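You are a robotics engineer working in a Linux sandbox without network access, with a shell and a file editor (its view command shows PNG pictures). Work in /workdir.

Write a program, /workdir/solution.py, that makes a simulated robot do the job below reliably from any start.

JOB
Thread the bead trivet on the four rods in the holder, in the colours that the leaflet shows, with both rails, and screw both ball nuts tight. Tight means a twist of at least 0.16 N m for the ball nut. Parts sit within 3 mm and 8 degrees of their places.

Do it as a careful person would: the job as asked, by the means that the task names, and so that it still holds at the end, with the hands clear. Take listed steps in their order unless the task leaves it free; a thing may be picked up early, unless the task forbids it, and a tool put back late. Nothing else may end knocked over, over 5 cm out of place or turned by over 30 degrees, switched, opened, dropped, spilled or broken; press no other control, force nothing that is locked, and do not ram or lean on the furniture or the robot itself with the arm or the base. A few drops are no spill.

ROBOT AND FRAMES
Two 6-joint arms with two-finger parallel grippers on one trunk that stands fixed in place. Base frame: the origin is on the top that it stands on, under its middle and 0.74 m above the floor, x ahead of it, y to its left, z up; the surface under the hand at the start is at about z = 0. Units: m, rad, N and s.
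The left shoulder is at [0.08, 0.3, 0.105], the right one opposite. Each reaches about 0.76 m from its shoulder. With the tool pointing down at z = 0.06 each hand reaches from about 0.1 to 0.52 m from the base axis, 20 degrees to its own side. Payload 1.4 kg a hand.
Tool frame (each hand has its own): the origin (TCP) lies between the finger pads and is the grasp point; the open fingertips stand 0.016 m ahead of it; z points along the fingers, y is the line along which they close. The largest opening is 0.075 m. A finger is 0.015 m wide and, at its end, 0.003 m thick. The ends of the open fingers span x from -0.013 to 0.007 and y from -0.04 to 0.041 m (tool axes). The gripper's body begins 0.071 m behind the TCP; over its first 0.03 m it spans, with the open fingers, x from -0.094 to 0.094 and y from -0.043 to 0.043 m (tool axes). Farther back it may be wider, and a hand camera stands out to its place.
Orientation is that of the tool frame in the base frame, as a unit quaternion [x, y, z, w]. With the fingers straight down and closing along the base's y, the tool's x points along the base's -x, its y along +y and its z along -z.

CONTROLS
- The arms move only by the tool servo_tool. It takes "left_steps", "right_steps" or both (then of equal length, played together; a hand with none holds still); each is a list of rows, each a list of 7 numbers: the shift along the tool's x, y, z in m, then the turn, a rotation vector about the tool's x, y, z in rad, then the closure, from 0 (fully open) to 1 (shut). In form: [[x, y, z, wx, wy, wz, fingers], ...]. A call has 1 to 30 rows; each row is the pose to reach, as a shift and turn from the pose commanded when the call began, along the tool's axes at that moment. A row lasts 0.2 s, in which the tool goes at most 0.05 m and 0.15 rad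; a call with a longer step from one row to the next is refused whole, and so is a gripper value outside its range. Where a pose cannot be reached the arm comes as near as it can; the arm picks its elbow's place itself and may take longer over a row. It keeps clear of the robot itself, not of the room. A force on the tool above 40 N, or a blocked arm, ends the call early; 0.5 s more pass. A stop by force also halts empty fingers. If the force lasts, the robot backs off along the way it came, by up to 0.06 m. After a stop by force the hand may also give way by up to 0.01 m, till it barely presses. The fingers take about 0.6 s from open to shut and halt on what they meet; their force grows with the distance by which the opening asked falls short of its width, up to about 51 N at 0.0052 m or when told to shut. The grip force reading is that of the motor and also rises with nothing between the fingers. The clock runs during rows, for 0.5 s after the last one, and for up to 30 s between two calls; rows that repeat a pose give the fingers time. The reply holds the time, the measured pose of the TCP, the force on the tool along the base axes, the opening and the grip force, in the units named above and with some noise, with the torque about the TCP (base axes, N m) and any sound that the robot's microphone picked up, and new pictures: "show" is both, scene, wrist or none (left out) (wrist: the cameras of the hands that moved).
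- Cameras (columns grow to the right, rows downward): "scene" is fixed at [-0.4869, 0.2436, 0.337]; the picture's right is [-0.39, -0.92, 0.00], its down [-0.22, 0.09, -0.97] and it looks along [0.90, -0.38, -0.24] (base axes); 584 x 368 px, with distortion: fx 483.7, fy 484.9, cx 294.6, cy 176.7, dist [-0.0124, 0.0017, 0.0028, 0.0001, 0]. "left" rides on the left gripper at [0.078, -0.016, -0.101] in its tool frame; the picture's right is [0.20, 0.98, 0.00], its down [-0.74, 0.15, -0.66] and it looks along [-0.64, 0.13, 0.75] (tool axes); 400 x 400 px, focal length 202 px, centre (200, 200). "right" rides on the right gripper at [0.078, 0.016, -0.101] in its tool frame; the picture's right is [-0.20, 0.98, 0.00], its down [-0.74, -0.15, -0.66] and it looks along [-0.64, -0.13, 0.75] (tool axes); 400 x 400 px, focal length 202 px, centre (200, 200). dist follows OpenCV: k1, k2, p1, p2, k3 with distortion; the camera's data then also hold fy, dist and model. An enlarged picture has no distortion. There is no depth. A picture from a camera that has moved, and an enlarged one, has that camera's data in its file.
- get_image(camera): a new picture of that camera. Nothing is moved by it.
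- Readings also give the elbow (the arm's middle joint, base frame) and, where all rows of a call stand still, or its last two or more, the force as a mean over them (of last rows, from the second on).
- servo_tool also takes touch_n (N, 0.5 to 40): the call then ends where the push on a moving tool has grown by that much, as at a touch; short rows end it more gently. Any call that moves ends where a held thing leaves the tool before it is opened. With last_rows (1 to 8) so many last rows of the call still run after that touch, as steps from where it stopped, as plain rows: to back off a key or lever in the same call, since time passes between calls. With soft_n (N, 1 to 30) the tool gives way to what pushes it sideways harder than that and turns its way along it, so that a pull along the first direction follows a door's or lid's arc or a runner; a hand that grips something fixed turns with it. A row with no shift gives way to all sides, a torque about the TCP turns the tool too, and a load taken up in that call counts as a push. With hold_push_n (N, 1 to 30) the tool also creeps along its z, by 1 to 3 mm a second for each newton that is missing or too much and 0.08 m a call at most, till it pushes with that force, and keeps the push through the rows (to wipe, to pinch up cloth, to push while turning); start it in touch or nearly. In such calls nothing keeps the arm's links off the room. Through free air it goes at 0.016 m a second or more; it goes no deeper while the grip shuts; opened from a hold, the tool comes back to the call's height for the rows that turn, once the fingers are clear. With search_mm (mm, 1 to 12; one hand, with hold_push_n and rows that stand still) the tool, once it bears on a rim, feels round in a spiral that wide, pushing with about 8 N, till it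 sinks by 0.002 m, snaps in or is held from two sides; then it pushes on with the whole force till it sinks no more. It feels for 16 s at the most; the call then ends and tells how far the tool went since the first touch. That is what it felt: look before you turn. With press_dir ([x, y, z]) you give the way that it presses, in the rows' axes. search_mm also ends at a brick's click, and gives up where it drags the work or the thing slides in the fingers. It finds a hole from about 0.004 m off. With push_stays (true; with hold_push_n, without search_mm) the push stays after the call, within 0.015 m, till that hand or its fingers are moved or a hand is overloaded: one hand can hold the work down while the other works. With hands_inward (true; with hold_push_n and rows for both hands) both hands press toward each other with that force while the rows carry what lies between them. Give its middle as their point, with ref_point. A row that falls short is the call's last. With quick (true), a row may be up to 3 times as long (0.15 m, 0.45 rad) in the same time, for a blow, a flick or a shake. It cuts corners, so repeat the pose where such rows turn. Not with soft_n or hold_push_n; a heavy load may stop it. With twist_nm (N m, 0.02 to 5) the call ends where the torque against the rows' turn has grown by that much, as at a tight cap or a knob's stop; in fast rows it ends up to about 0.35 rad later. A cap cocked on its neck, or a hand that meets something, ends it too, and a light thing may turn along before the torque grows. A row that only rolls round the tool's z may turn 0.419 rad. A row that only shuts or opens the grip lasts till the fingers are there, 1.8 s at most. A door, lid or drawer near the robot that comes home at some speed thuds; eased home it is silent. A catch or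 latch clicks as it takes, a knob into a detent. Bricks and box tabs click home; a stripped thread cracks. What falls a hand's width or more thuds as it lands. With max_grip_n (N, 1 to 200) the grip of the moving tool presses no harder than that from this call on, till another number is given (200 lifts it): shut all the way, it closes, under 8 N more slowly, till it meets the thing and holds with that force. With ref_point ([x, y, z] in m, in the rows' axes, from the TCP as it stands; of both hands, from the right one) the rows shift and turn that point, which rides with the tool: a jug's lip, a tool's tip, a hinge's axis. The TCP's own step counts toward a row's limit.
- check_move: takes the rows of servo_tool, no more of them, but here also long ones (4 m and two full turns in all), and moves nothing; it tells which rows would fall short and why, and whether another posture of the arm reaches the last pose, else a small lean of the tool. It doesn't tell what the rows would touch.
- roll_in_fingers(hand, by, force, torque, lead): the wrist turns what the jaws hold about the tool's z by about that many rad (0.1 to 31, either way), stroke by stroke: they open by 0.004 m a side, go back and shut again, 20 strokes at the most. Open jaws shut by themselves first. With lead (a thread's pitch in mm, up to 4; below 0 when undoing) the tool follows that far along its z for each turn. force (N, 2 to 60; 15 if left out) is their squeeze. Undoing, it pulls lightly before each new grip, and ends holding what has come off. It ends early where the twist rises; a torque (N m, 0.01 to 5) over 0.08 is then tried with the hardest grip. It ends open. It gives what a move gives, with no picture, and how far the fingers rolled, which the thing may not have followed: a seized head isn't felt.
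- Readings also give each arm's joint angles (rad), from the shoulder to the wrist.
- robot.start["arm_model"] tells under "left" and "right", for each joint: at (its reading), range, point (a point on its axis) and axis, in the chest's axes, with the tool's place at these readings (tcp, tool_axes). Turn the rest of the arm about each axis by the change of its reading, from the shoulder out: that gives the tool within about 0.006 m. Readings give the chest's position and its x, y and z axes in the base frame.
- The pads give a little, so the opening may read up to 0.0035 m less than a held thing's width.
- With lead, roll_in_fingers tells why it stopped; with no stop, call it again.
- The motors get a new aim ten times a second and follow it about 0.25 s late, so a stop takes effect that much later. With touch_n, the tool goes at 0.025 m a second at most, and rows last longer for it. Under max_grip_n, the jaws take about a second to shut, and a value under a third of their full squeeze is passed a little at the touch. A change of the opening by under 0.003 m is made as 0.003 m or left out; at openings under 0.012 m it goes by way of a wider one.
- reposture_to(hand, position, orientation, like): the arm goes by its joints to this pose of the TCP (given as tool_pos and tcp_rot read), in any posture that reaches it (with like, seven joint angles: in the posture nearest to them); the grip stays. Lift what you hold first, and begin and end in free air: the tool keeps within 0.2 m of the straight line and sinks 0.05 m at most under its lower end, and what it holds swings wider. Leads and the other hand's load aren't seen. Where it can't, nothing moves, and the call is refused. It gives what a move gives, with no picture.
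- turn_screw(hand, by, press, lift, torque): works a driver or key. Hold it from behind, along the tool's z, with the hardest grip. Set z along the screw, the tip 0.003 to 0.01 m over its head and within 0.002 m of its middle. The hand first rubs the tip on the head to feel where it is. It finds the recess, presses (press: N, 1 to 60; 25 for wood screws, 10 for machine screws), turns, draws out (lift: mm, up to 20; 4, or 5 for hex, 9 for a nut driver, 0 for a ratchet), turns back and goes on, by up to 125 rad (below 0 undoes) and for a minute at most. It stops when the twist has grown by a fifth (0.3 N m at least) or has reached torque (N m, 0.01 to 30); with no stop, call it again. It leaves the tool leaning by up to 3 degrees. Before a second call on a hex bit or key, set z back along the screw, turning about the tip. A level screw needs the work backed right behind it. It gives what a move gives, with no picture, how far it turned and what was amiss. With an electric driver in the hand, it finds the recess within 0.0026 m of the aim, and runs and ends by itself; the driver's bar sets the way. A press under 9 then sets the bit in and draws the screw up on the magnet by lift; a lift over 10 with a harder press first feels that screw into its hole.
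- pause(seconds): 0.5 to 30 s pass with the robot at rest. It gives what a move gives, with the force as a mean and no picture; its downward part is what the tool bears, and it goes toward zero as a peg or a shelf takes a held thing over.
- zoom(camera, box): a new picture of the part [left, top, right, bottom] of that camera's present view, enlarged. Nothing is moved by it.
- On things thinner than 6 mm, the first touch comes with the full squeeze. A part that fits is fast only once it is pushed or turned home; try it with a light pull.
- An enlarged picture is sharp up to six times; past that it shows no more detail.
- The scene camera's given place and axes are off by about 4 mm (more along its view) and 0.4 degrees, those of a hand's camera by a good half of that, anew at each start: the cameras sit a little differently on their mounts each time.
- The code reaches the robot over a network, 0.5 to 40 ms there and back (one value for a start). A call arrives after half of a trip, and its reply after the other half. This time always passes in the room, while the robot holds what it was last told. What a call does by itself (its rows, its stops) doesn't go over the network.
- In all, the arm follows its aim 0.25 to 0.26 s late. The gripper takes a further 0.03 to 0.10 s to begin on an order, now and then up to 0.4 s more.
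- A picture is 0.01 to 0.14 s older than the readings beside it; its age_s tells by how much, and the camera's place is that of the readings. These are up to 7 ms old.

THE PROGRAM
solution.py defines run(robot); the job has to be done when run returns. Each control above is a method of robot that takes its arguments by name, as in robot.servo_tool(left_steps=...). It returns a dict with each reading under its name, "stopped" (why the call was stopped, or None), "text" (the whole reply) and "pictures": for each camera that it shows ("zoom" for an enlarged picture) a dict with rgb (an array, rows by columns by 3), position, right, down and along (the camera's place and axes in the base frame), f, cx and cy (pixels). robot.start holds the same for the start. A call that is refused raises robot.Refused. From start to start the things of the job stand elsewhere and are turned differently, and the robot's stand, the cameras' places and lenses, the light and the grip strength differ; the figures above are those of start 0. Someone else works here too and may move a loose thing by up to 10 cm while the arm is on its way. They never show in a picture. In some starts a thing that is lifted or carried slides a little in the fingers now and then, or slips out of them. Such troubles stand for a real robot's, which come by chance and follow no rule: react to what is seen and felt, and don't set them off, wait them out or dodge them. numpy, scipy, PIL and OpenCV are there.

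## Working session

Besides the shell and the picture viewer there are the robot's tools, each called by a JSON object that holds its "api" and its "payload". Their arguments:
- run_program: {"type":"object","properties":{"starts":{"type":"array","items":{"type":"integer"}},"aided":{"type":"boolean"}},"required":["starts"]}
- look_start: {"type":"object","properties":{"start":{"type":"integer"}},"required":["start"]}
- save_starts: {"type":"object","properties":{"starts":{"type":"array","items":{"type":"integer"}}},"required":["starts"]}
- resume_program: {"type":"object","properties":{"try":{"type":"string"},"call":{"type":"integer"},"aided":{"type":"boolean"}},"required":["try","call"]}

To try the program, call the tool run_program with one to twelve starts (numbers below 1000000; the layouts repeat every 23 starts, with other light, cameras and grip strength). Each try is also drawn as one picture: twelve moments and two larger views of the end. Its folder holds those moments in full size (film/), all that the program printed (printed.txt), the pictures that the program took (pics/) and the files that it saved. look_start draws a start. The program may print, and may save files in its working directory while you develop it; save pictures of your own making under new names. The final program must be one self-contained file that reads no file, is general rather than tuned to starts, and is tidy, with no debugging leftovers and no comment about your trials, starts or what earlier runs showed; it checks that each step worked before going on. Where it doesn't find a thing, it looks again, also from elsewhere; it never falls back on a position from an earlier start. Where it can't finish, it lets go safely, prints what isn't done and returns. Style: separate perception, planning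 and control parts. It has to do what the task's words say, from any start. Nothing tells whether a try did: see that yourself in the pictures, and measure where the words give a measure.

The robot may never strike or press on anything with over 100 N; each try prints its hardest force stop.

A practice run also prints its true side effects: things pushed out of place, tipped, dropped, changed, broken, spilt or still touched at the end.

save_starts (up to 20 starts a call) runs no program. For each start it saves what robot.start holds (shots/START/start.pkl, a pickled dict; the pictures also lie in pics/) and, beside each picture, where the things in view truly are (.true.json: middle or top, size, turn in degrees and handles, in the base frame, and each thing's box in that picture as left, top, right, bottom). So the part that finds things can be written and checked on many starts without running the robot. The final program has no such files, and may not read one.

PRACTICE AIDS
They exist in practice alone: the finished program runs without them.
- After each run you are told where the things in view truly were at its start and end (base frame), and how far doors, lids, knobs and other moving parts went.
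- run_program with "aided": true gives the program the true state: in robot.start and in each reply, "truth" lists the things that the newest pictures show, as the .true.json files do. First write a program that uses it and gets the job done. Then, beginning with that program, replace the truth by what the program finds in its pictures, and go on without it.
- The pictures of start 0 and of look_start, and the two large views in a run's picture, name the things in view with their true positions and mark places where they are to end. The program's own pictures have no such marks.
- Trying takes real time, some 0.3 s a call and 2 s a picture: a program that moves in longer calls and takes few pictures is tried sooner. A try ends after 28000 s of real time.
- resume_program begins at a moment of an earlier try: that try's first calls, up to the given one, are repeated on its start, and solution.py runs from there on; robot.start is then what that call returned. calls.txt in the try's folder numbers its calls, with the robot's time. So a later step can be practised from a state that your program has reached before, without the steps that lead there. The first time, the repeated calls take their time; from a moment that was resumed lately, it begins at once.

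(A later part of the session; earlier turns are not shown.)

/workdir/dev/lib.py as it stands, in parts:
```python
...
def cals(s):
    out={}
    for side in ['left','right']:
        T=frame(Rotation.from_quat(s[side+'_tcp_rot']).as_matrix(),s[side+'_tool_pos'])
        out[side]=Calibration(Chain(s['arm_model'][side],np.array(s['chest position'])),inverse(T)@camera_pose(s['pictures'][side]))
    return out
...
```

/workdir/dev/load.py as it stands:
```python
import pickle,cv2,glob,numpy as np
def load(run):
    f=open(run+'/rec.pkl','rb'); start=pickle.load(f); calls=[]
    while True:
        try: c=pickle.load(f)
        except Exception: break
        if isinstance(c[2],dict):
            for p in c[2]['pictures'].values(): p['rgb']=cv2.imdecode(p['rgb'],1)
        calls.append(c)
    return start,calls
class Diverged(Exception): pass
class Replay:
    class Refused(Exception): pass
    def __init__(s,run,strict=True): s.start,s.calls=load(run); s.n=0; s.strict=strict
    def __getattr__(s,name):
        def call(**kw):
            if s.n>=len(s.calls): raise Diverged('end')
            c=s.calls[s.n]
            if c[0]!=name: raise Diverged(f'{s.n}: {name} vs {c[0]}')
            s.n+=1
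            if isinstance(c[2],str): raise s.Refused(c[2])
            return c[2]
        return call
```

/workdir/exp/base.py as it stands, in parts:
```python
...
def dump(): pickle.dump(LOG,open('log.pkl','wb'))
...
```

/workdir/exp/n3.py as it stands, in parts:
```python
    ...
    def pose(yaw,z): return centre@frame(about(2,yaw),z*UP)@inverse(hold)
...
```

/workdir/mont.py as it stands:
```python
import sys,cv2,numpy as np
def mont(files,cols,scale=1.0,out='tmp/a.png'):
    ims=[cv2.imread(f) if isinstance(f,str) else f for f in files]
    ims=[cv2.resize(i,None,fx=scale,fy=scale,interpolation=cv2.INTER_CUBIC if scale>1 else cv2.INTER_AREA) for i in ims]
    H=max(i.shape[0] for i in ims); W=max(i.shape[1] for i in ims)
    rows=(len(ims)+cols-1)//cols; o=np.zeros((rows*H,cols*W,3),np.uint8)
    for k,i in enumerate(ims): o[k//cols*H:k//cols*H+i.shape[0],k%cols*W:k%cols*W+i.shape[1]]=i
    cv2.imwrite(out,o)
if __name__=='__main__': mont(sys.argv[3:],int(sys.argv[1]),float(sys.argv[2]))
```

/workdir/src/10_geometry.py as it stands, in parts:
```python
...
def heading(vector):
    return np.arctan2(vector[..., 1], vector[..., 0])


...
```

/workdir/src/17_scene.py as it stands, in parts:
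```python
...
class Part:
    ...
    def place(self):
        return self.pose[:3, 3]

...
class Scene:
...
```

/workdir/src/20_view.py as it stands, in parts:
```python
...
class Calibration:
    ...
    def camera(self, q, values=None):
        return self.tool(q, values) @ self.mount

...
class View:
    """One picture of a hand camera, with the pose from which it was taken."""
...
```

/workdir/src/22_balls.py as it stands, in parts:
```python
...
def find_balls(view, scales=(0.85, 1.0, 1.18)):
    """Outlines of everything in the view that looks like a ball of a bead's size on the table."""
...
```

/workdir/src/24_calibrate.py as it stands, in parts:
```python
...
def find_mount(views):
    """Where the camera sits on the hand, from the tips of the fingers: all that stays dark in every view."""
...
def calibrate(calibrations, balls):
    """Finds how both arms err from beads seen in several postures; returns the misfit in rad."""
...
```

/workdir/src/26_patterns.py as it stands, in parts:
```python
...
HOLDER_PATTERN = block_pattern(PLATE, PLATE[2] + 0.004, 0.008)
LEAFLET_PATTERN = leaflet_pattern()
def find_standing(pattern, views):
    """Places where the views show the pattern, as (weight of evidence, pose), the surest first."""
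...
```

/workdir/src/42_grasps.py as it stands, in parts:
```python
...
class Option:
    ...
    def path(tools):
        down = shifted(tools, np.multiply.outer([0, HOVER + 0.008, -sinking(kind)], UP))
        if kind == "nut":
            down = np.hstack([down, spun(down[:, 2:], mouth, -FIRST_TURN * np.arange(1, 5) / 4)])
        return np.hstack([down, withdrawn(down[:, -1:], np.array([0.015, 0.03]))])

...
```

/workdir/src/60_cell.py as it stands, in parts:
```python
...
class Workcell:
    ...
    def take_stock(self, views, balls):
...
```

```bash
cd /workdir; ls runs/029_start20; wc -l runs/029_start20/calls.txt; sed -n '290,375p' runs/029_start20/calls.txt | cut -c1-260
```

```text
calls.txt
film
film.png
pics
printed.txt
solution.py
352 runs/029_start20/calls.txt
290 330.7 s get_image
291 331.6 s zoom
292 333.0 s servo_tool
293 333.7 s reposture_to
294 334.8 s servo_tool
295 334.8 s zoom
296 335.6 s reposture_to
297 336.4 s reposture_to
298 337.5 s servo_tool
299 337.5 s zoom
300 339.9 s servo_tool
301 341.2 s servo_tool
302 342.5 s servo_tool
303 344.2 s servo_tool
304 344.2 s zoom
305 349.9 s servo_tool
306 350.6 s reposture_to
307 351.4 s reposture_to
308 352.5 s servo_tool
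309 352.5 s zoom
310 352.6 s zoom
311 353.9 s servo_tool
312 354.6 s reposture_to
313 355.7 s servo_tool
314 356.5 s reposture_to
315 357.2 s reposture_to
316 358.3 s servo_tool
317 359.1 s reposture_to
318 359.8 s reposture_to
319 360.9 s servo_tool
320 361.7 s reposture_to
321 362.4 s reposture_to
322 363.5 s servo_tool
323 364.3 s reposture_to
324 365.0 s reposture_to
325 366.1 s servo_tool
326 366.1 s zoom
327 366.2 s zoom
328 369.1 s servo_tool
329 369.1 s zoom
330 369.1 s zoom
331 370.3 s servo_tool
332 371.9 s servo_tool
333 371.9 s zoom
334 375.1 s servo_tool
335 380.3 s servo_tool
336 380.3 s get_image
337 381.7 s zoom
338 382.9 s servo_tool
339 384.4 s servo_tool
340 385.8 s servo_tool
341 385.8 s get_image
342 387.3 s zoom
343 388.5 s servo_tool
344 390.0 s servo_tool
345 402.2 s servo_tool
346 408.0 s servo_tool
347 408.0 s get_image
348 408.8 s zoom
349 410.2 s servo_tool
350 416.4 s servo_tool
351 417.3 s servo_tool
352 417.3 s get_image
```

View /workdir/runs/029_start20/film.png

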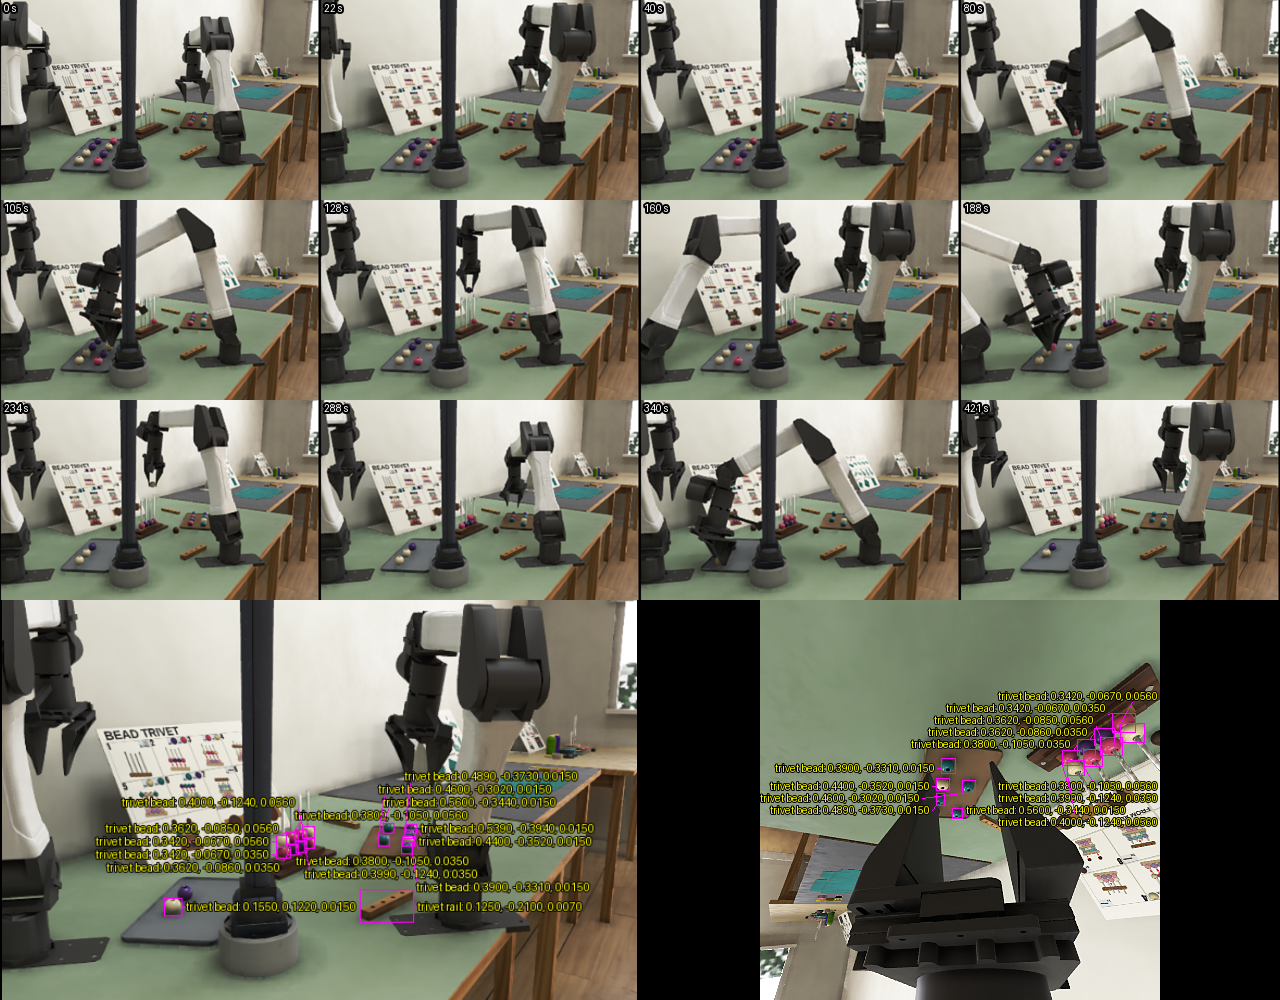

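View /workdir/runs/029_start57/film.png

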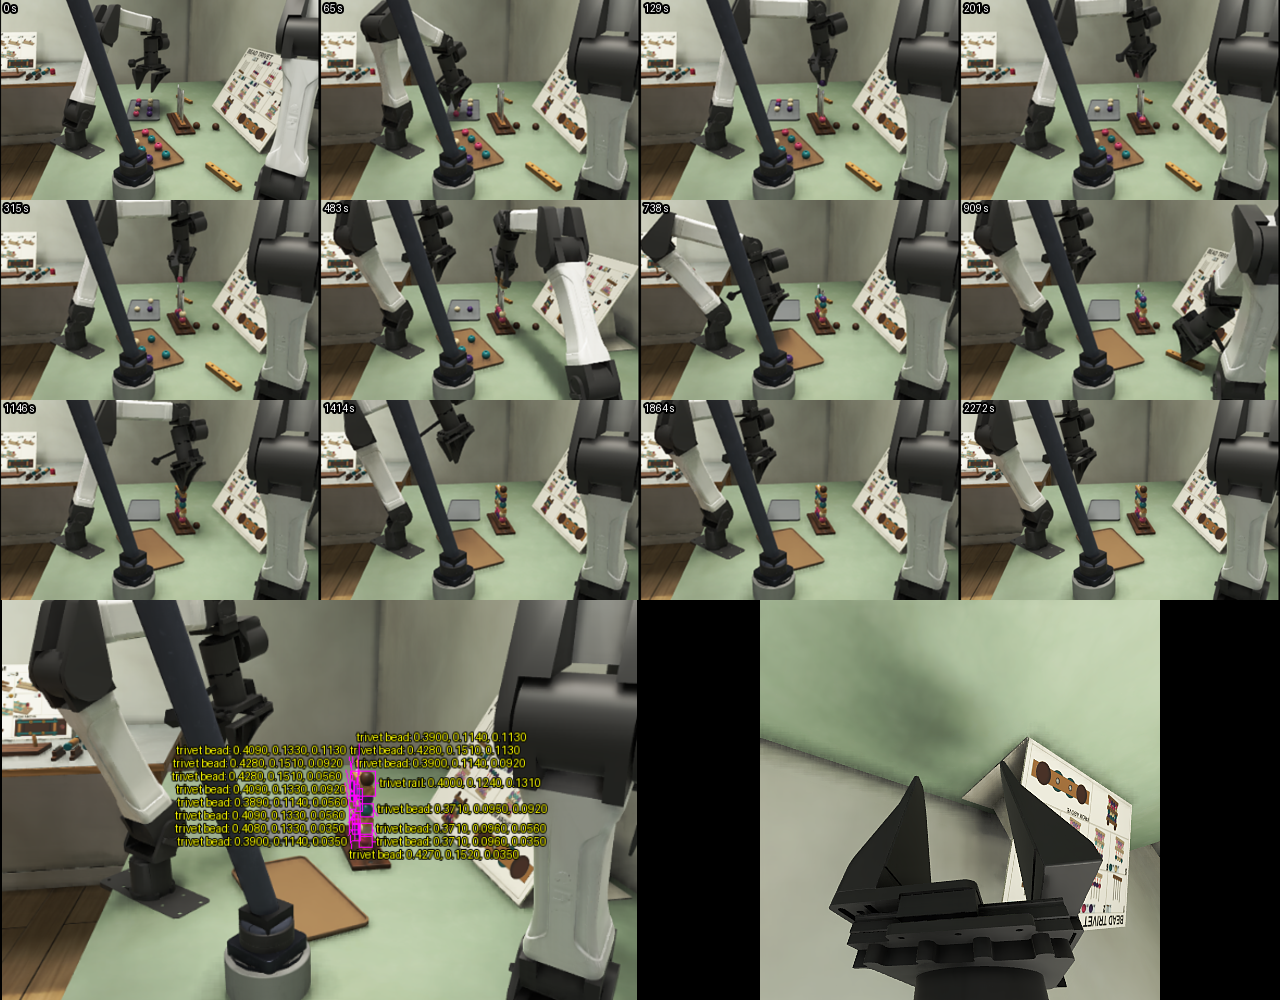

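```bash
cd /workdir && awk '$2>1270 && $2<1480' runs/029_start57/calls.txt | tr '\n' ';' | cut -c1-5000; ls runs/029_start57/pics | wc -l; ls runs/029_start57/pics | sed -n '1,6p'; ls runs/029_start57/film; sed -n 1,80p dev/lib.py
```

```text
1027 1274.4 s servo_tool;1028 1274.4 s zoom;1029 1275.8 s servo_tool;1030 1280.7 s servo_tool;1031 1281.7 s servo_tool;1032 1286.6 s servo_tool;1033 1287.9 s servo_tool;1034 1291.4 s servo_tool;1035 1292.1 s reposture_to;1036 1293.0 s servo_tool;1037 1295.2 s servo_tool;1038 1295.2 s zoom;1039 1296.6 s servo_tool;1040 1303.0 s servo_tool;1041 1303.7 s reposture_to;1042 1304.8 s servo_tool;1043 1307.2 s servo_tool;1044 1307.2 s zoom;1045 1308.6 s servo_tool;1046 1309.8 s servo_tool;1047 1310.5 s reposture_to;1048 1311.5 s servo_tool;1049 1312.8 s servo_tool;1050 1315.9 s servo_tool;1051 1317.4 s servo_tool;1052 1317.5 s zoom;1053 1317.7 s zoom;1054 1331.2 s servo_tool;1055 1335.8 s servo_tool;1056 1335.9 s get_image;1057 1336.9 s zoom;1058 1337.9 s servo_tool;1059 1338.7 s reposture_to;1060 1339.8 s servo_tool;1061 1339.8 s zoom;1062 1340.7 s reposture_to;1063 1341.4 s reposture_to;1064 1342.5 s servo_tool;1065 1342.5 s zoom;1066 1344.7 s servo_tool;1067 1346.3 s servo_tool;1068 1347.8 s servo_tool;1069 1349.1 s servo_tool;1070 1350.9 s servo_tool;1071 1350.9 s zoom;1072 1365.1 s servo_tool;1073 1365.2 s zoom;1074 1366.7 s servo_tool;1075 1368.5 s servo_tool;1076 1369.4 s servo_tool;1077 1371.1 s servo_tool;1078 1374.7 s servo_tool;1079 1379.5 s servo_tool;1080 1379.5 s get_image;1081 1380.2 s zoom;1082 1381.2 s servo_tool;1083 1381.9 s reposture_to;1084 1383.0 s servo_tool;1085 1383.0 s zoom;1086 1385.5 s servo_tool;1087 1387.0 s servo_tool;1088 1388.3 s servo_tool;1089 1389.6 s servo_tool;1090 1391.4 s servo_tool;1091 1391.4 s zoom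;1092 1395.1 s servo_tool;1093 1395.8 s reposture_to;1094 1397.2 s servo_tool;1095 1398.5 s servo_tool;1096 1399.8 s servo_tool;1097 1402.8 s servo_tool;1098 1402.8 s get_image;1099 1406.0 s servo_tool;1100 1406.0 s get_image;1101 1408.9 s servo_tool;1102 1408.9 s get_image;1103 1411.1 s servo_tool;1104 1411.1 s get_image;1105 1411.2 s zoom;1106 1411.2 s zoom;1107 1414.2 s servo_tool;1108 1414.2 s get_image;1109 1414.2 s zoom;1110 1414.2 s zoom;1111 1417.0 s servo_tool;1112 1417.0 s get_image;1113 1417.0 s zoom;1114 1417.1 s zoom;1115 1419.2 s servo_tool;1116 1421.6 s servo_tool;1117 1421.6 s get_image;1118 1424.7 s servo_tool;1119 1424.8 s get_image;1120 1427.7 s servo_tool;1121 1427.7 s get_image;1122 1429.9 s servo_tool;1123 1429.9 s get_image;1124 1429.9 s zoom;1125 1430.0 s zoom;1126 1432.9 s servo_tool;1127 1433.0 s get_image;1128 1433.0 s zoom;1129 1433.0 s zoom;1130 1435.8 s servo_tool;1131 1435.8 s get_image;1132 1435.8 s zoom;1133 1435.8 s zoom;1134 1450.6 s servo_tool;1135 1453.6 s servo_tool;1136 1453.6 s get_image;1137 1457.8 s servo_tool;1138 1457.8 s get_image;1139 1460.4 s servo_tool;1140 1460.4 s get_image;1141 1463.3 s servo_tool;1142 1463.4 s get_image;1143 1465.5 s servo_tool;1144 1465.5 s get_image;1145 1465.6 s zoom;1146 1465.6 s zoom;1147 1468.8 s servo_tool;1148 1468.8 s get_image;1149 1468.8 s zoom;1150 1468.8 s zoom;1151 1471.8 s servo_tool;1152 1471.8 s get_image;1153 1471.8 s zoom;1154 1471.9 s zoom;1155 1474.0 s servo_tool;1156 1476.0 s servo_tool;1157 1476.0 s get_image;1158 1478.5 s servo_tool;1159 1478.5 s get_image;
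1454
000_left.json
000_left.png
000_right.json
000_right.png
000_scene.json
000_scene.png
00_0s.png
01_65s.png
02_129s.png
03_201s.png
04_315s.png
05_483s.png
06_738s.png
07_909s.png
08_1146s.png
09_1414s.png
10_1864s.png
11_2272s.png
import glob,sys,json,time,pickle
import os
if os.path.exists("/workdir/tmp/a.png"): os.remove("/workdir/tmp/a.png")
sys.path.insert(0,'/workdir/dev')
from load import *
from mont import mont
for _f in sorted(glob.glob('/workdir/src/*.py')): exec(compile(open(_f).read(),_f,'exec'))
def note(*w): pass
def checkpoint(j): pass
np.set_printoptions(precision=4,suppress=True,linewidth=170)
SURVEYS=sorted(glob.glob('/workdir/runs/009_*')+glob.glob('/workdir/runs/010_*'),key=lambda s:int(s.split('start')[1]))
def truth(start,name='trivet bead'):
    B=set()
    for f in glob.glob(f'/workdir/shots/{start%23}/pics/*.true.json'):
        for t in json.load(open(f))['things']:
            if name in t['name']: B.add(tuple(t['centre'])+(t['yaw'],))
    return np.array(sorted(B)).reshape(-1,4)
def cals(s):
    out={}
    for side in ['left','right']:
        T=frame(Rotation.from_quat(s[side+'_tcp_rot']).as_matrix(),s[side+'_tool_pos'])
        out[side]=Calibration(Chain(s['arm_model'][side],np.array(s['chest position'])),inverse(T)@camera_pose(s['pictures'][side]))
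    return out
def survey(run):
    s,calls=load(run); C=cals(s); V={'left':[],'right':[]}
    for n,kw,r in calls:
        if n in('get_image','zoom'):
            V[kw['camera']].append(View(list(r['pictures'].values())[0],C[kw['camera']],0.075))
    return C,V
def bgr(v,k=1): return cv2.resize((v.rgb[:,:,::-1]*255).astype(np.uint8),None,fx=k,fy=k,interpolation=cv2.INTER_CUBIC)
def drawball(im,b,k=1,col=(0,0,255),txt=None):
    uv=b.view.pixels(cone(b.ray,[b.angle],32)[0])[:,0]*k-.5
    cv2.polylines(im,[(uv*16).astype(np.int32)],True,col,1,cv2.LINE_AA,4)
    if txt: cv2.putText(im,txt,tuple(uv.max(0).astype(int)),0,0.35,(255,0,0),1)
def calibrated(run):
    C,V=survey(run); cal=pickle.load(open(run+'/cal.pkl','rb'))
    for side,c in C.items():
        c.values=cal[side]
        for v in V[side]: v.pose=c.camera(v.joints)
    return C,V
def drawedges(im,v,pose,edges,k=1,col=(0,0,255)):
    e=edges(carry(inverse(pose),v.pose[:3,3]))
    for u in v.project(carry(pose,e[:,:3]))*k-.5:
        if abs(u).max()<5000: cv2.circle(im,tuple((u*16).round().astype(int)),12,col,-1,cv2.LINE_AA,4)
def build_scene(run):
    import os
    C,V=calibrated(run); views=V['left']+V['right']
    if os.path.exists(run+'/scene.pkl'):
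        H,L,P=pickle.load(open(run+'/scene.pkl','rb')); return C,V,Scene(H,L,[Part(*p) for p in P])
    L=find_standing(LEAFLET_PATTERN,views)[0][1]; H=find_standing(HOLDER_PATTERN,views)[0][1]
    for v in views: v.hide(carry(L,leaflet_corners()))
    P=[('rail',T) for s,T in find_standing(RAIL_PATTERN,views)[:2]]
    G=group([b for v in views for b in find_balls(v) if abs(b.excess)<.15],.03)
    for k in COLOURS+('nut',):
        for g in sorted([g for g in G if g[0].kind==k],key=lambda g:-sum(b.support/b.distance**2 for b in g))[:2 if k=='nut' else 4]:
            P.append((k,frame(None,g[0].place-middle_of(k))))
    pickle.dump((H,L,P),open(run+'/scene.pkl','wb')); return C,V,Scene(H,L,[Part(*p) for p in P])
def tilt_of(g): return int(round(np.degrees(np.arctan2(inverse(g.hold)[0,2],-inverse(g.hold)[2,2]))))
class Run:
    """Views of a recorded run, with the survey's calibration."""
    def __init__(s,run):
        import os
        s.start,s.calls=load(run); s.C=cals(s.start); s.V={}; w={'left':.075,'right':.075}; s.w={}
        for i,(n,kw,r) in enumerate(s.calls):
            if not isinstance(r,dict): continue
            for k in w: w[k]=r.get(k+'_width',w[k])
            if n in('get_image','zoom') and kw['camera']!='scene': s.w[i]=w[kw['camera']]
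        if os.path.exists(run+'/cal.pkl'):
            for k,v in pickle.load(open(run+'/cal.pkl','rb')).items(): s.C[k].values=v
        else:
            calibrate(list(s.C.values()),[b for i in sorted(s.w)[:20] for b in find_balls(s.view(i))]); pickle.dump({k:c.values for k,c in s.C.items()},open(run+'/cal.pkl','wb'))
    def view(s,i):
        n,kw,r=s.calls[i]; return View(list(r['pictures'].values())[0],s.C[kw['camera']],s.w[i])
    def holder(s,run):
        if not os.path.exists(run+'/holder.pkl'):
            pickle.dump(find_standing(HOLDER_PATTERN,[s.view(i) for i in sorted(s.w)[:24]])[0][1],open(run+'/holder.pkl','wb'))
        return pickle.load(open(run+'/holder.pkl','rb'))

def _build(x):
    if isinstance(x, tuple) and len(x) == 2 and isinstance(x[1], dict):
```

{"api": "save_starts", "payload": {"starts": [20,21,22]}}

```text
shots/20: start.pkl, pics/000_scene.true.json, pics/000_right.true.json, pics/000_left.true.json
shots/21: start.pkl, pics/000_scene.true.json, pics/000_right.true.json, pics/000_left.true.json
shots/22: start.pkl, pics/000_scene.true.json, pics/000_right.true.json, pics/000_left.true.json
```

```bash
cd /workdir && ls runs/029_start57/pics | grep png | sed -n '440,520p' | tr '\n' ' '; cat runs/029_start57/pics/$(ls runs/029_start57/pics | grep json | sed -n 450p); sed -n 80,140p dev/lib.py; cat dev/mont.py mont.py 2>/dev/null | head -30
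```

```text
1722_right.png 1724_right.png 1726_right.png 1727_zoom.png 1728_zoom.png 1730_right.png 1731_zoom.png 1732_zoom.png 1734_right.png 1735_zoom.png 1736_zoom.png 1739_left.png 173_left.png 1741_left.png 1743_left.png 1746_left.png 1747_zoom.png 1748_zoom.png 174_zoom.png 1750_left.png 1751_zoom.png 1752_zoom.png 1754_left.png 1755_zoom.png 1756_zoom.png 1759_right.png 1761_right.png 1763_right.png 1765_right.png 1766_zoom.png 1767_zoom.png 1769_right.png 1770_zoom.png 1771_zoom.png 1773_right.png 1774_zoom.png 1775_zoom.png 1778_left.png 1780_left.png 1782_left.png 1784_left.png 1785_zoom.png 1786_zoom.png 1788_left.png 1789_zoom.png 1790_zoom.png 1792_left.png 1793_zoom.png 1794_zoom.png 1797_right.png 1799_right.png 1801_right.png 1803_right.png 1804_zoom.png 1805_zoom.png 1807_right.png 1808_zoom.png 1809_zoom.png 1811_right.png 1812_zoom.png 1813_zoom.png 185_zoom.png 189_zoom.png 197_zoom.png 203_zoom.png 204_zoom.png 208_zoom.png 209_zoom.png 211_zoom.png 212_zoom.png 216_zoom.png 218_left.png 219_zoom.png 230_zoom.png 236_zoom.png 242_zoom.png 243_zoom.png 257_zoom.png 258_zoom.png 260_zoom.png 261_zoom.png {"position": [0.1787, -0.2899, 0.3368], "right": [0.5307, 0.838, 0.1264], "down": [0.2438, -0.2938, 0.9242], "along": [0.8117, -0.4596, -0.3603], "f": 404.6, "cx": 0.0, "cy": 380.0, "age_s": 0.109}    if isinstance(x, tuple) and len(x) == 2 and isinstance(x[1], dict):
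        o = object.__new__(globals()[x[0]]); o.__dict__.update({k: _build(v) for k, v in x[1].items()})
        if x[0] == 'Arm': o.chain = o.calibration.chain
        return o
    return [_build(v) for v in x] if isinstance(x, list) else x
class Try:
    """A recorded try with the job's own calibration; calls are numbered as in log.txt."""
    def __init__(s,run,ck=None):
        s.run=run; s.start,calls=load(run); n0=s.start.get('first_call',0); s.calls={n0+1+i:c for i,c in enumerate(calls)}
        s.cks=sorted(int(f.split('ck_')[1][:-4]) for f in glob.glob(run+'/ck_*.pkl')); s.ck=ck
        s.w={}; w={'left':s.start.get('left_width',.075),'right':s.start.get('right_width',.075)}
        for i,(n,kw,r) in s.calls.items():
            if not isinstance(r,dict): continue
            for k in w: w[k]=r.get(k+'_width',w[k])
            if n in('get_image','zoom') and kw['camera']!='scene': s.w[i]=w[kw['camera']]
    def job(s,i=10**9):
        c=[k for k in s.cks if k<=i]
        return _build(pickle.load(open(s.run+'/ck_%d.pkl'%c[-1] if c else s.ck or s.run+'/ck_%d.pkl'%s.cks[0],'rb')))
    def view(s,i,job=None):
        n,kw,r=s.calls[i]; job=job or s.job(i)
        return View(list(r['pictures'].values())[0],getattr(job,'cell',job).arms[kw['camera']=='right'].calibration,s.w[i])
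    def joints(s,i,side):
        j=s.job(i); a=getattr(j,'cell',j).arms[side=='right']; a.read(s.calls[i][2]); return a.joints
def commands(T,side,first=None):
    """call -> (commanded joints per row, joints reached)"""
    job=T.job(min(T.calls)); arm=getattr(job,'cell',job).arms[side=='right']; out={}; P=arm.chain.forward(arm.command)
    for i,(n,kw,r) in T.calls.items():
        if not isinstance(r,dict): continue
        if n=='reposture_to' and kw['hand']==side: P=frame(Rotation.from_quat(kw['orientation']).as_matrix(),kw['position'])
        if n=='servo_tool' and side+'_steps' in kw:
            rows=np.array(kw[side+'_steps']); Ps=P@frame(rot(rows[:,3:6]),rows[:,:3]); P=Ps[-1]; arm.read(r); out[i]=(arm.chain.solve(Ps),arm.joints)
    return out

ROWS='pink purple purple pink cream pink pink cream teal cream cream teal purple teal teal purple'.split()
def fake_cell(run):
    C,V,scene=build_scene(run); cell=object.__new__(Workcell); cell.arms=[]
    for side in ('left','right'):
        a=object.__new__(Arm); a.side=side; a.calibration=C[side]; a.chain=C[side].chain; a.load=None; cell.arms.append(a)
    scene.bare=bare_table(V['left']+V['right']); cell.scene=scene; cell.sighted={}; cell.unrest=0; cell.random=np.random.default_rng(0)
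    return cell
import sys,cv2,numpy as np
def mont(files,cols,scale=1.0,out='tmp/a.png'):
    ims=[cv2.imread(f) if isinstance(f,str) else f for f in files]
    ims=[cv2.resize(i,None,fx=scale,fy=scale,interpolation=cv2.INTER_CUBIC if scale>1 else cv2.INTER_AREA) for i in ims]
    H=max(i.shape[0] for i in ims); W=max(i.shape[1] for i in ims)
    rows=(len(ims)+cols-1)//cols; o=np.zeros((rows*H,cols*W,3),np.uint8)
    for k,i in enumerate(ims): o[k//cols*H:k//cols*H+i.shape[0],k%cols*W:k%cols*W+i.shape[1]]=i
    cv2.imwrite(out,o)
if __name__=='__main__': mont(sys.argv[3:],int(sys.argv[1]),float(sys.argv[2]))
```

```bash
cd /workdir && cat > tmp/p.py <<'E'
import sys,glob,cv2,os
sys.path.insert(0,'/workdir/dev'); sys.path.insert(0,'/workdir')
from mont import mont
ims=[]
for a in sys.argv[4:]:
    for i in range(int(a.split('-')[0]),int(a.split('-')[-1])+1):
        for f in sorted(glob.glob(sys.argv[3]+'/pics/%03d_*.png'%i)):
            im=cv2.resize(cv2.imread(f),(400,400)); cv2.putText(im,str(i),(5,25),0,.9,(0,0,255),2); ims.append(im)
mont(ims,int(sys.argv[1]),float(sys.argv[2]))
E
python3 tmp/p.py 6 0.7 runs/029_start57 1065-1136
```

```text
(no output)
```

View /workdir/tmp/a.png

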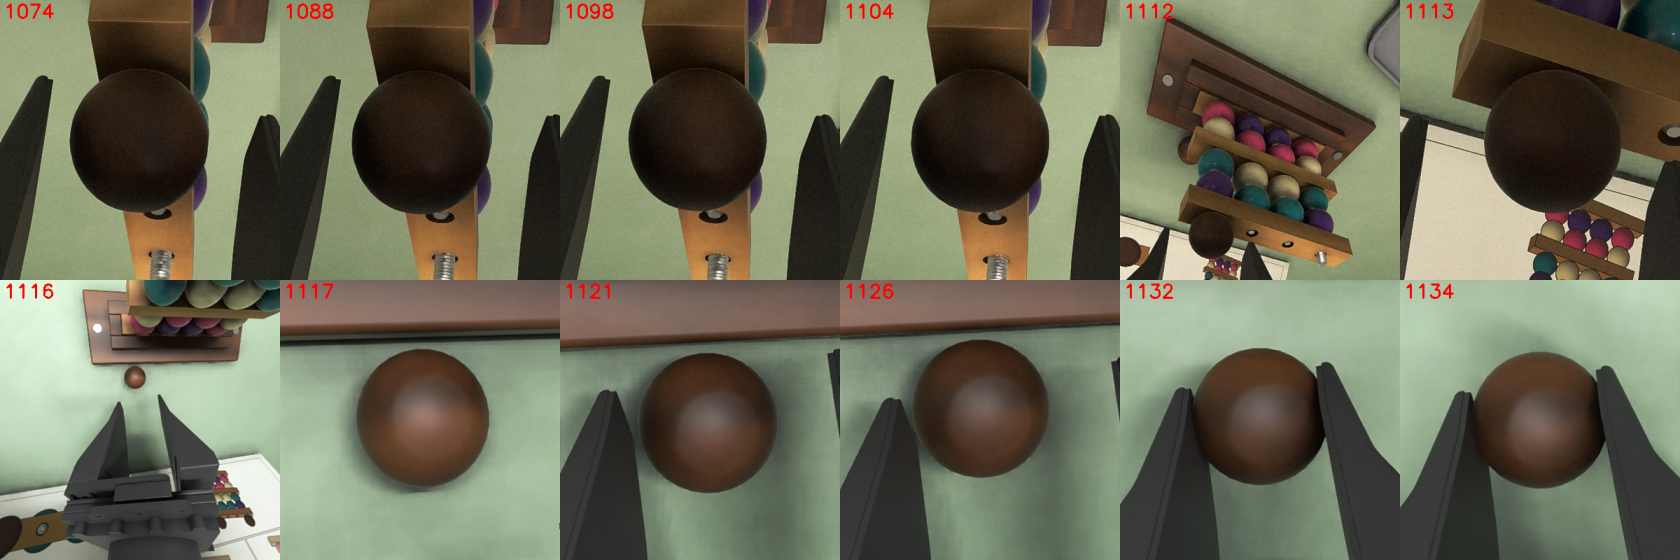

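```bash
cd /workdir && python3 tmp/p.py 7 0.6 runs/029_start57 1137-1205
```

```text
(no output)
```

View /workdir/tmp/a.png

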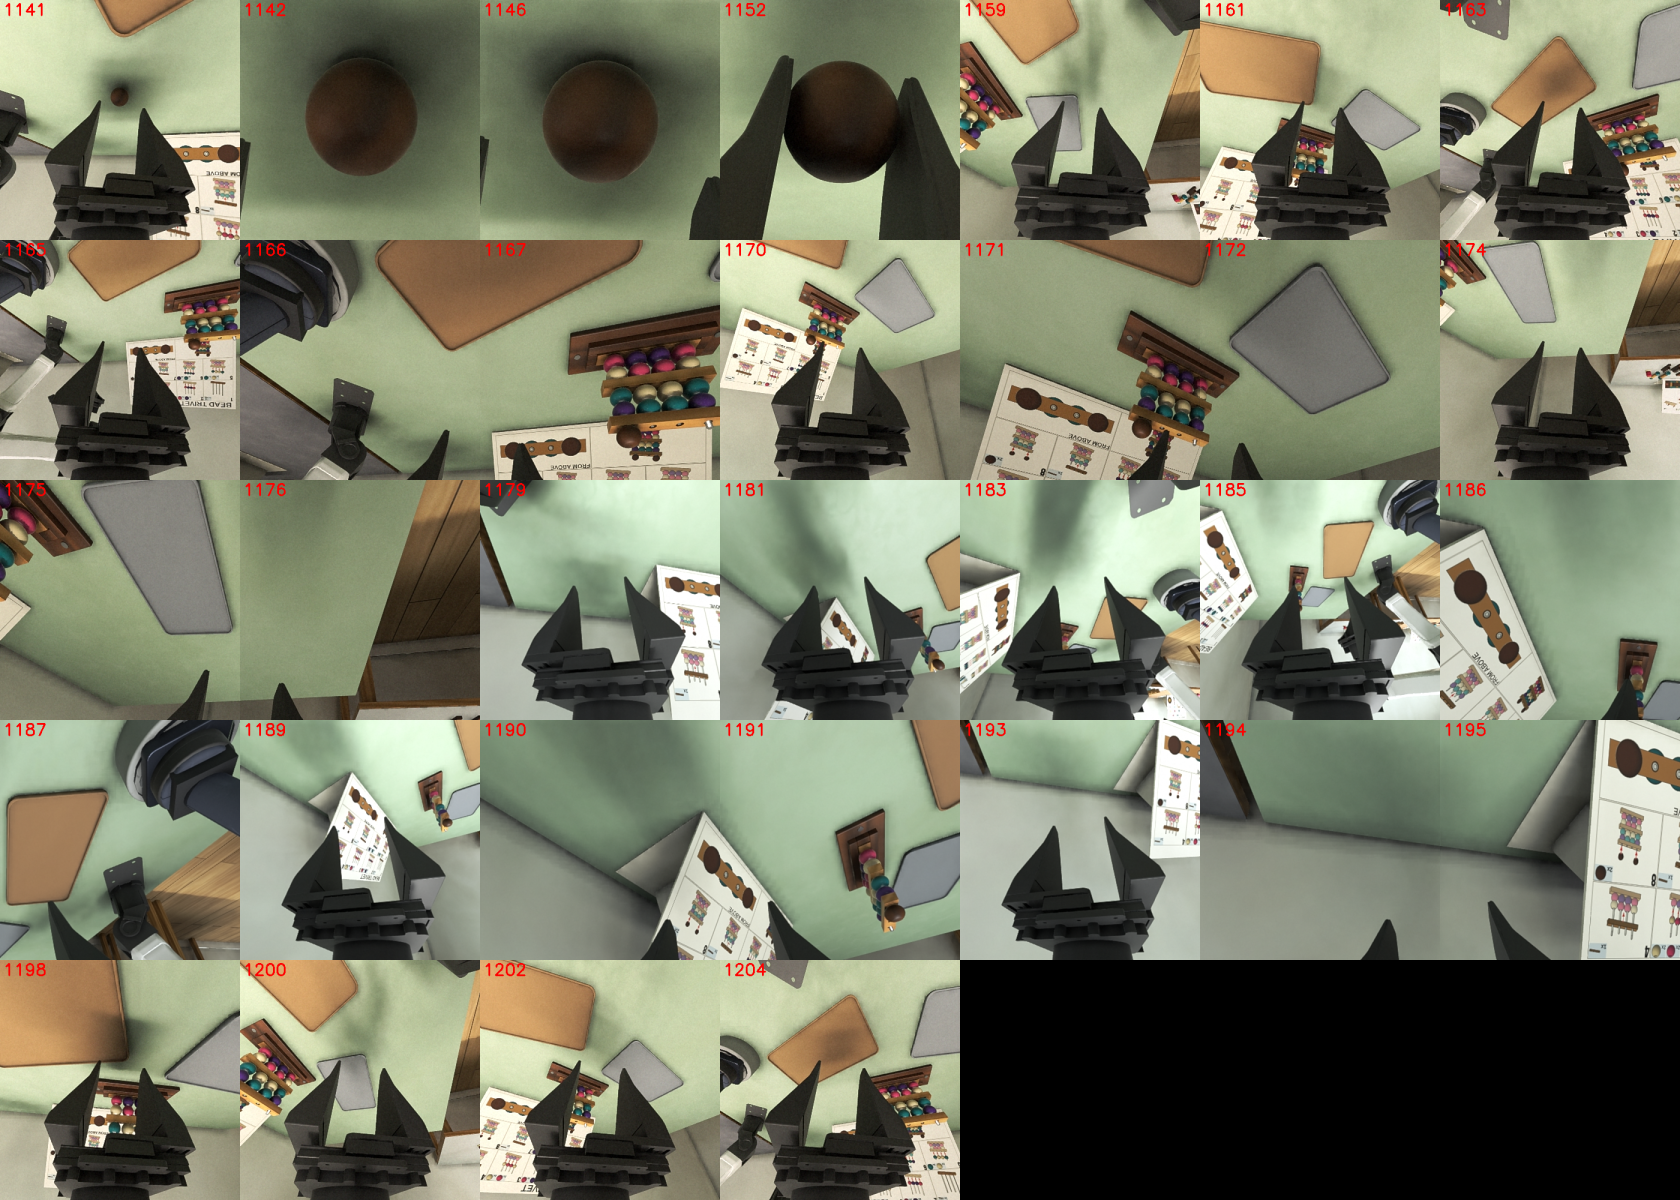

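```bash
cd /workdir && wc -l runs/029_start*/calls.txt; ls runs/029_start20/pics | grep png | sort -n | tr '\n' ' ' | cut -c1-2600; python3 - <<'E'
import json,glob
for s in (20,21):
  seen=set()
  for f in glob.glob(f'/workdir/shots/{s}/pics/*.true.json'):
    for t in json.load(open(f))['things']:
        if 'bead' not in t['name']: seen.add((t['name'],tuple(t['centre']),t['yaw']))
  print(s,seen)
E
cat tmp/plan_all.py
```

```text
  352 runs/029_start20/calls.txt
 1214 runs/029_start21/calls.txt
 1033 runs/029_start22/calls.txt
 1744 runs/029_start57/calls.txt
 4343 total
000_left.png 000_right.png 000_scene.png 007_left.png 010_left.png 012_left.png 015_left.png 016_zoom.png 017_zoom.png 019_left.png 020_zoom.png 021_zoom.png 024_left.png 025_zoom.png 026_zoom.png 029_right.png 032_right.png 034_right.png 037_right.png 038_zoom.png 039_zoom.png 041_right.png 042_zoom.png 043_zoom.png 046_right.png 047_zoom.png 048_zoom.png 052_right.png 053_zoom.png 061_zoom.png 070_zoom.png 076_zoom.png 077_zoom.png 085_zoom.png 086_zoom.png 088_zoom.png 089_zoom.png 093_zoom.png 096_right.png 097_zoom.png 101_zoom.png 107_zoom.png 113_zoom.png 114_zoom.png 122_zoom.png 123_zoom.png 125_zoom.png 126_zoom.png 130_zoom.png 133_left.png 134_zoom.png 142_zoom.png 148_zoom.png 154_zoom.png 155_zoom.png 159_zoom.png 160_zoom.png 163_zoom.png 164_zoom.png 167_zoom.png 169_left.png 170_zoom.png 175_zoom.png 181_zoom.png 186_zoom.png 187_zoom.png 195_zoom.png 196_zoom.png 198_zoom.png 199_zoom.png 202_zoom.png 206_right.png 207_zoom.png 211_zoom.png 217_zoom.png 222_zoom.png 223_zoom.png 228_zoom.png 229_zoom.png 231_zoom.png 232_zoom.png 235_zoom.png 237_right.png 238_zoom.png 249_zoom.png 255_zoom.png 260_zoom.png 261_zoom.png 272_zoom.png 273_zoom.png 275_zoom.png 276_zoom.png 279_zoom.png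 281_right.png 282_zoom.png 287_zoom.png 297_zoom.png 305_zoom.png 310_zoom.png 311_zoom.png 315_zoom.png 316_zoom.png 319_zoom.png 320_zoom.png 323_zoom.png 325_right.png 326_zoom.png 330_zoom.png 334_zoom.png 340_zoom.png 345_zoom.png 346_zoom.png 363_zoom.png 364_zoom.png 366_zoom.png 367_zoom.png 370_zoom.png 374_left.png 375_zoom.png 380_left.png 381_zoom.png 388_right.png 389_zoom.png 394_left.png 
20 {('trivet rail', (0.125, -0.21, 0.007), -53.0)}
21 {('trivet rail', (0.67, 0.259, 0.007), 76.0)}
import sys; sys.path.insert(0,'/workdir/dev')
from lib import *
for run in SURVEYS[int(sys.argv[1])::2]:
    cell=fake_cell(run); sc=cell.scene; out=[]; t0=time.time(); tmax=0
    for kind,rods in assembly_steps(ROWS):
        for rep in range(3):
            t=time.time()
            parts=[p for p in sc.loose if p.kind==kind]
            onto=ways_onto(cell.spaces,sc,kind,rods)
            moves=direct_moves(cell.spaces,parts,onto) or relay_moves(cell.spaces,sc,parts,onto)
            tmax=max(tmax,time.time()-t)
            if not moves: out.append(kind+':NONE'); break
            m=cell.choose(moves,''); sc.loose.remove(m.part)
            if m.direct:
                o=rod_options(cell.space(m.arm),sc.holder,kind,rods,[Grip(m.take.grip.hold,m.take.grip.hold)])
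                out.append('%s%s%d/%.0f'%(kind[:2],m.arm.side[0].upper(),tilt_of(m.take.grip),m.cost)); break
            t=time.time()
            handy=handy_spots(cell.spaces,sc,kind,ways_onto(cell.spaces,sc,kind,rods))
            o=ways_down(cell.space(m.arm),sc,Load(kind,m.take.grip.hold),handy); tmax=max(tmax,time.time()-t)
            if not o: out.append('NOPUT'); break
            put=cell.choose(o,''); sc.loose.append(Part(kind,put.part)); out.append('(%s%s %.0f)'%(kind[:2],m.arm.side[0].upper(),m.cost))
        sc.threaded.append((kind,rods))
        if kind=='nut':
            st=nut_strokes(cell.spaces,sc.holder@sc.stack()[-1].pose)
            if st: s=cell.choose(st,''); out.append('[%s %d %.0f]'%(s.arm.side,tilt_of(s),np.degrees(s.first-s.last)))
            else: out.append('[NOSTROKE]')
    print(run.split('_')[-1],'%.0fs max %.1f'%(time.time()-t0,tmax),' '.join(out),flush=True)
```

```bash
cd /workdir && python3 tmp/p.py 4 1 runs/029_start20 374-400 && cp tmp/a.png tmp/b.png; cat >> dev/lib.py <<'E'

def picture(run,n):
    f=glob.glob(run+'/pics/%03d_*.png'%n)[0]; d=json.load(open(f[:-4]+'.json')); d['rgb']=cv2.imread(f)[:,:,::-1].copy(); return d
def cell_from_pics(run,start):
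    """A work cell from the survey pictures of a run without a recording."""
    s=pickle.load(open('/workdir/shots/%d/start.pkl'%start,'rb')); C=cals(s)
    ns=sorted(int(f.split('/')[-1].split('_')[0]) for f in glob.glob(run+'/pics/*.png'))[3:27]
    cell=object.__new__(Workcell); cell.arms=[]; views=[]
    for side,part in (('left',ns[:12]),('right',ns[12:])):
        a=object.__new__(Arm); a.side=side; a.calibration=C[side]; a.chain=C[side].chain; a.load=None; cell.arms.append(a)
        V=[View(picture(run,n),C[side],.075) for n in part]; C[side].mount=find_mount([v for v in V if v.focal<300]); views+=V
    balls=[b for v in views for b in find_balls(v)]; print('misfit',calibrate(list(C.values()),balls))
    for v in views: v.pose=v.calibration.camera(v.joints)
    cell.scene=Scene(find_standing(HOLDER_PATTERN,views)[0][1],find_standing(LEAFLET_PATTERN,views)[0][1],[]); cell.take_stock(views,balls)
    cell.sighted={}; cell.unrest=0; cell.random=np.random.default_rng(0)
    return cell
E
cat > tmp/d16.py <<'E'
import sys; sys.path.insert(0,'/workdir/dev')
from lib import *
for st in (20,21):
    run='/workdir/runs/029_start%d'%st
    cell=cell_from_pics(run,st); pickle.dump(cell,open('/workdir/tmp/cell%d.pkl'%st,'wb'))
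    print([(p.kind,(p.place[:2]*1e3).round().tolist(),round(np.degrees(heading(p.pose[:3,0])))) for p in cell.scene.loose if p.kind in('rail','nut')])
    print([a.chain.foot for a in cell.arms], cell.arms[0].chain.limits)
E
python3 tmp/d16.py
```

```text
misfit 0.0012689342128718824
[('rail', [664.0, -243.0], 33), ('rail', [122.0, -208.0], 131), ('nut', [335.0, -199.0], 0), ('nut', [408.0, 48.0], 0)]
[array([0.0599, 0.3   , 0.    ]), array([ 0.0599, -0.3   ,  0.    ])] [[-2.5831  3.0194]
 [-1.5359  2.0595]
 [ 0.52    3.0543]
 [-1.5359  1.5359]
 [ 0.0349  3.1067]
 [-2.0595  2.0595]]
misfit 0.001970793840837573
[('rail', [277.0, -24.0], 73), ('rail', [287.0, 26.0], 88), ('nut', [357.0, -202.0], 0), ('nut', [500.0, 65.0], 0)]
[array([0.06  , 0.3002, 0.    ]), array([ 0.06  , -0.2998,  0.    ])] [[-2.5831  3.0194]
 [-1.5359  2.0595]
 [ 0.52    3.0543]
 [-1.5359  1.5359]
 [ 0.0349  3.1067]
 [-2.0595  2.0595]]
```

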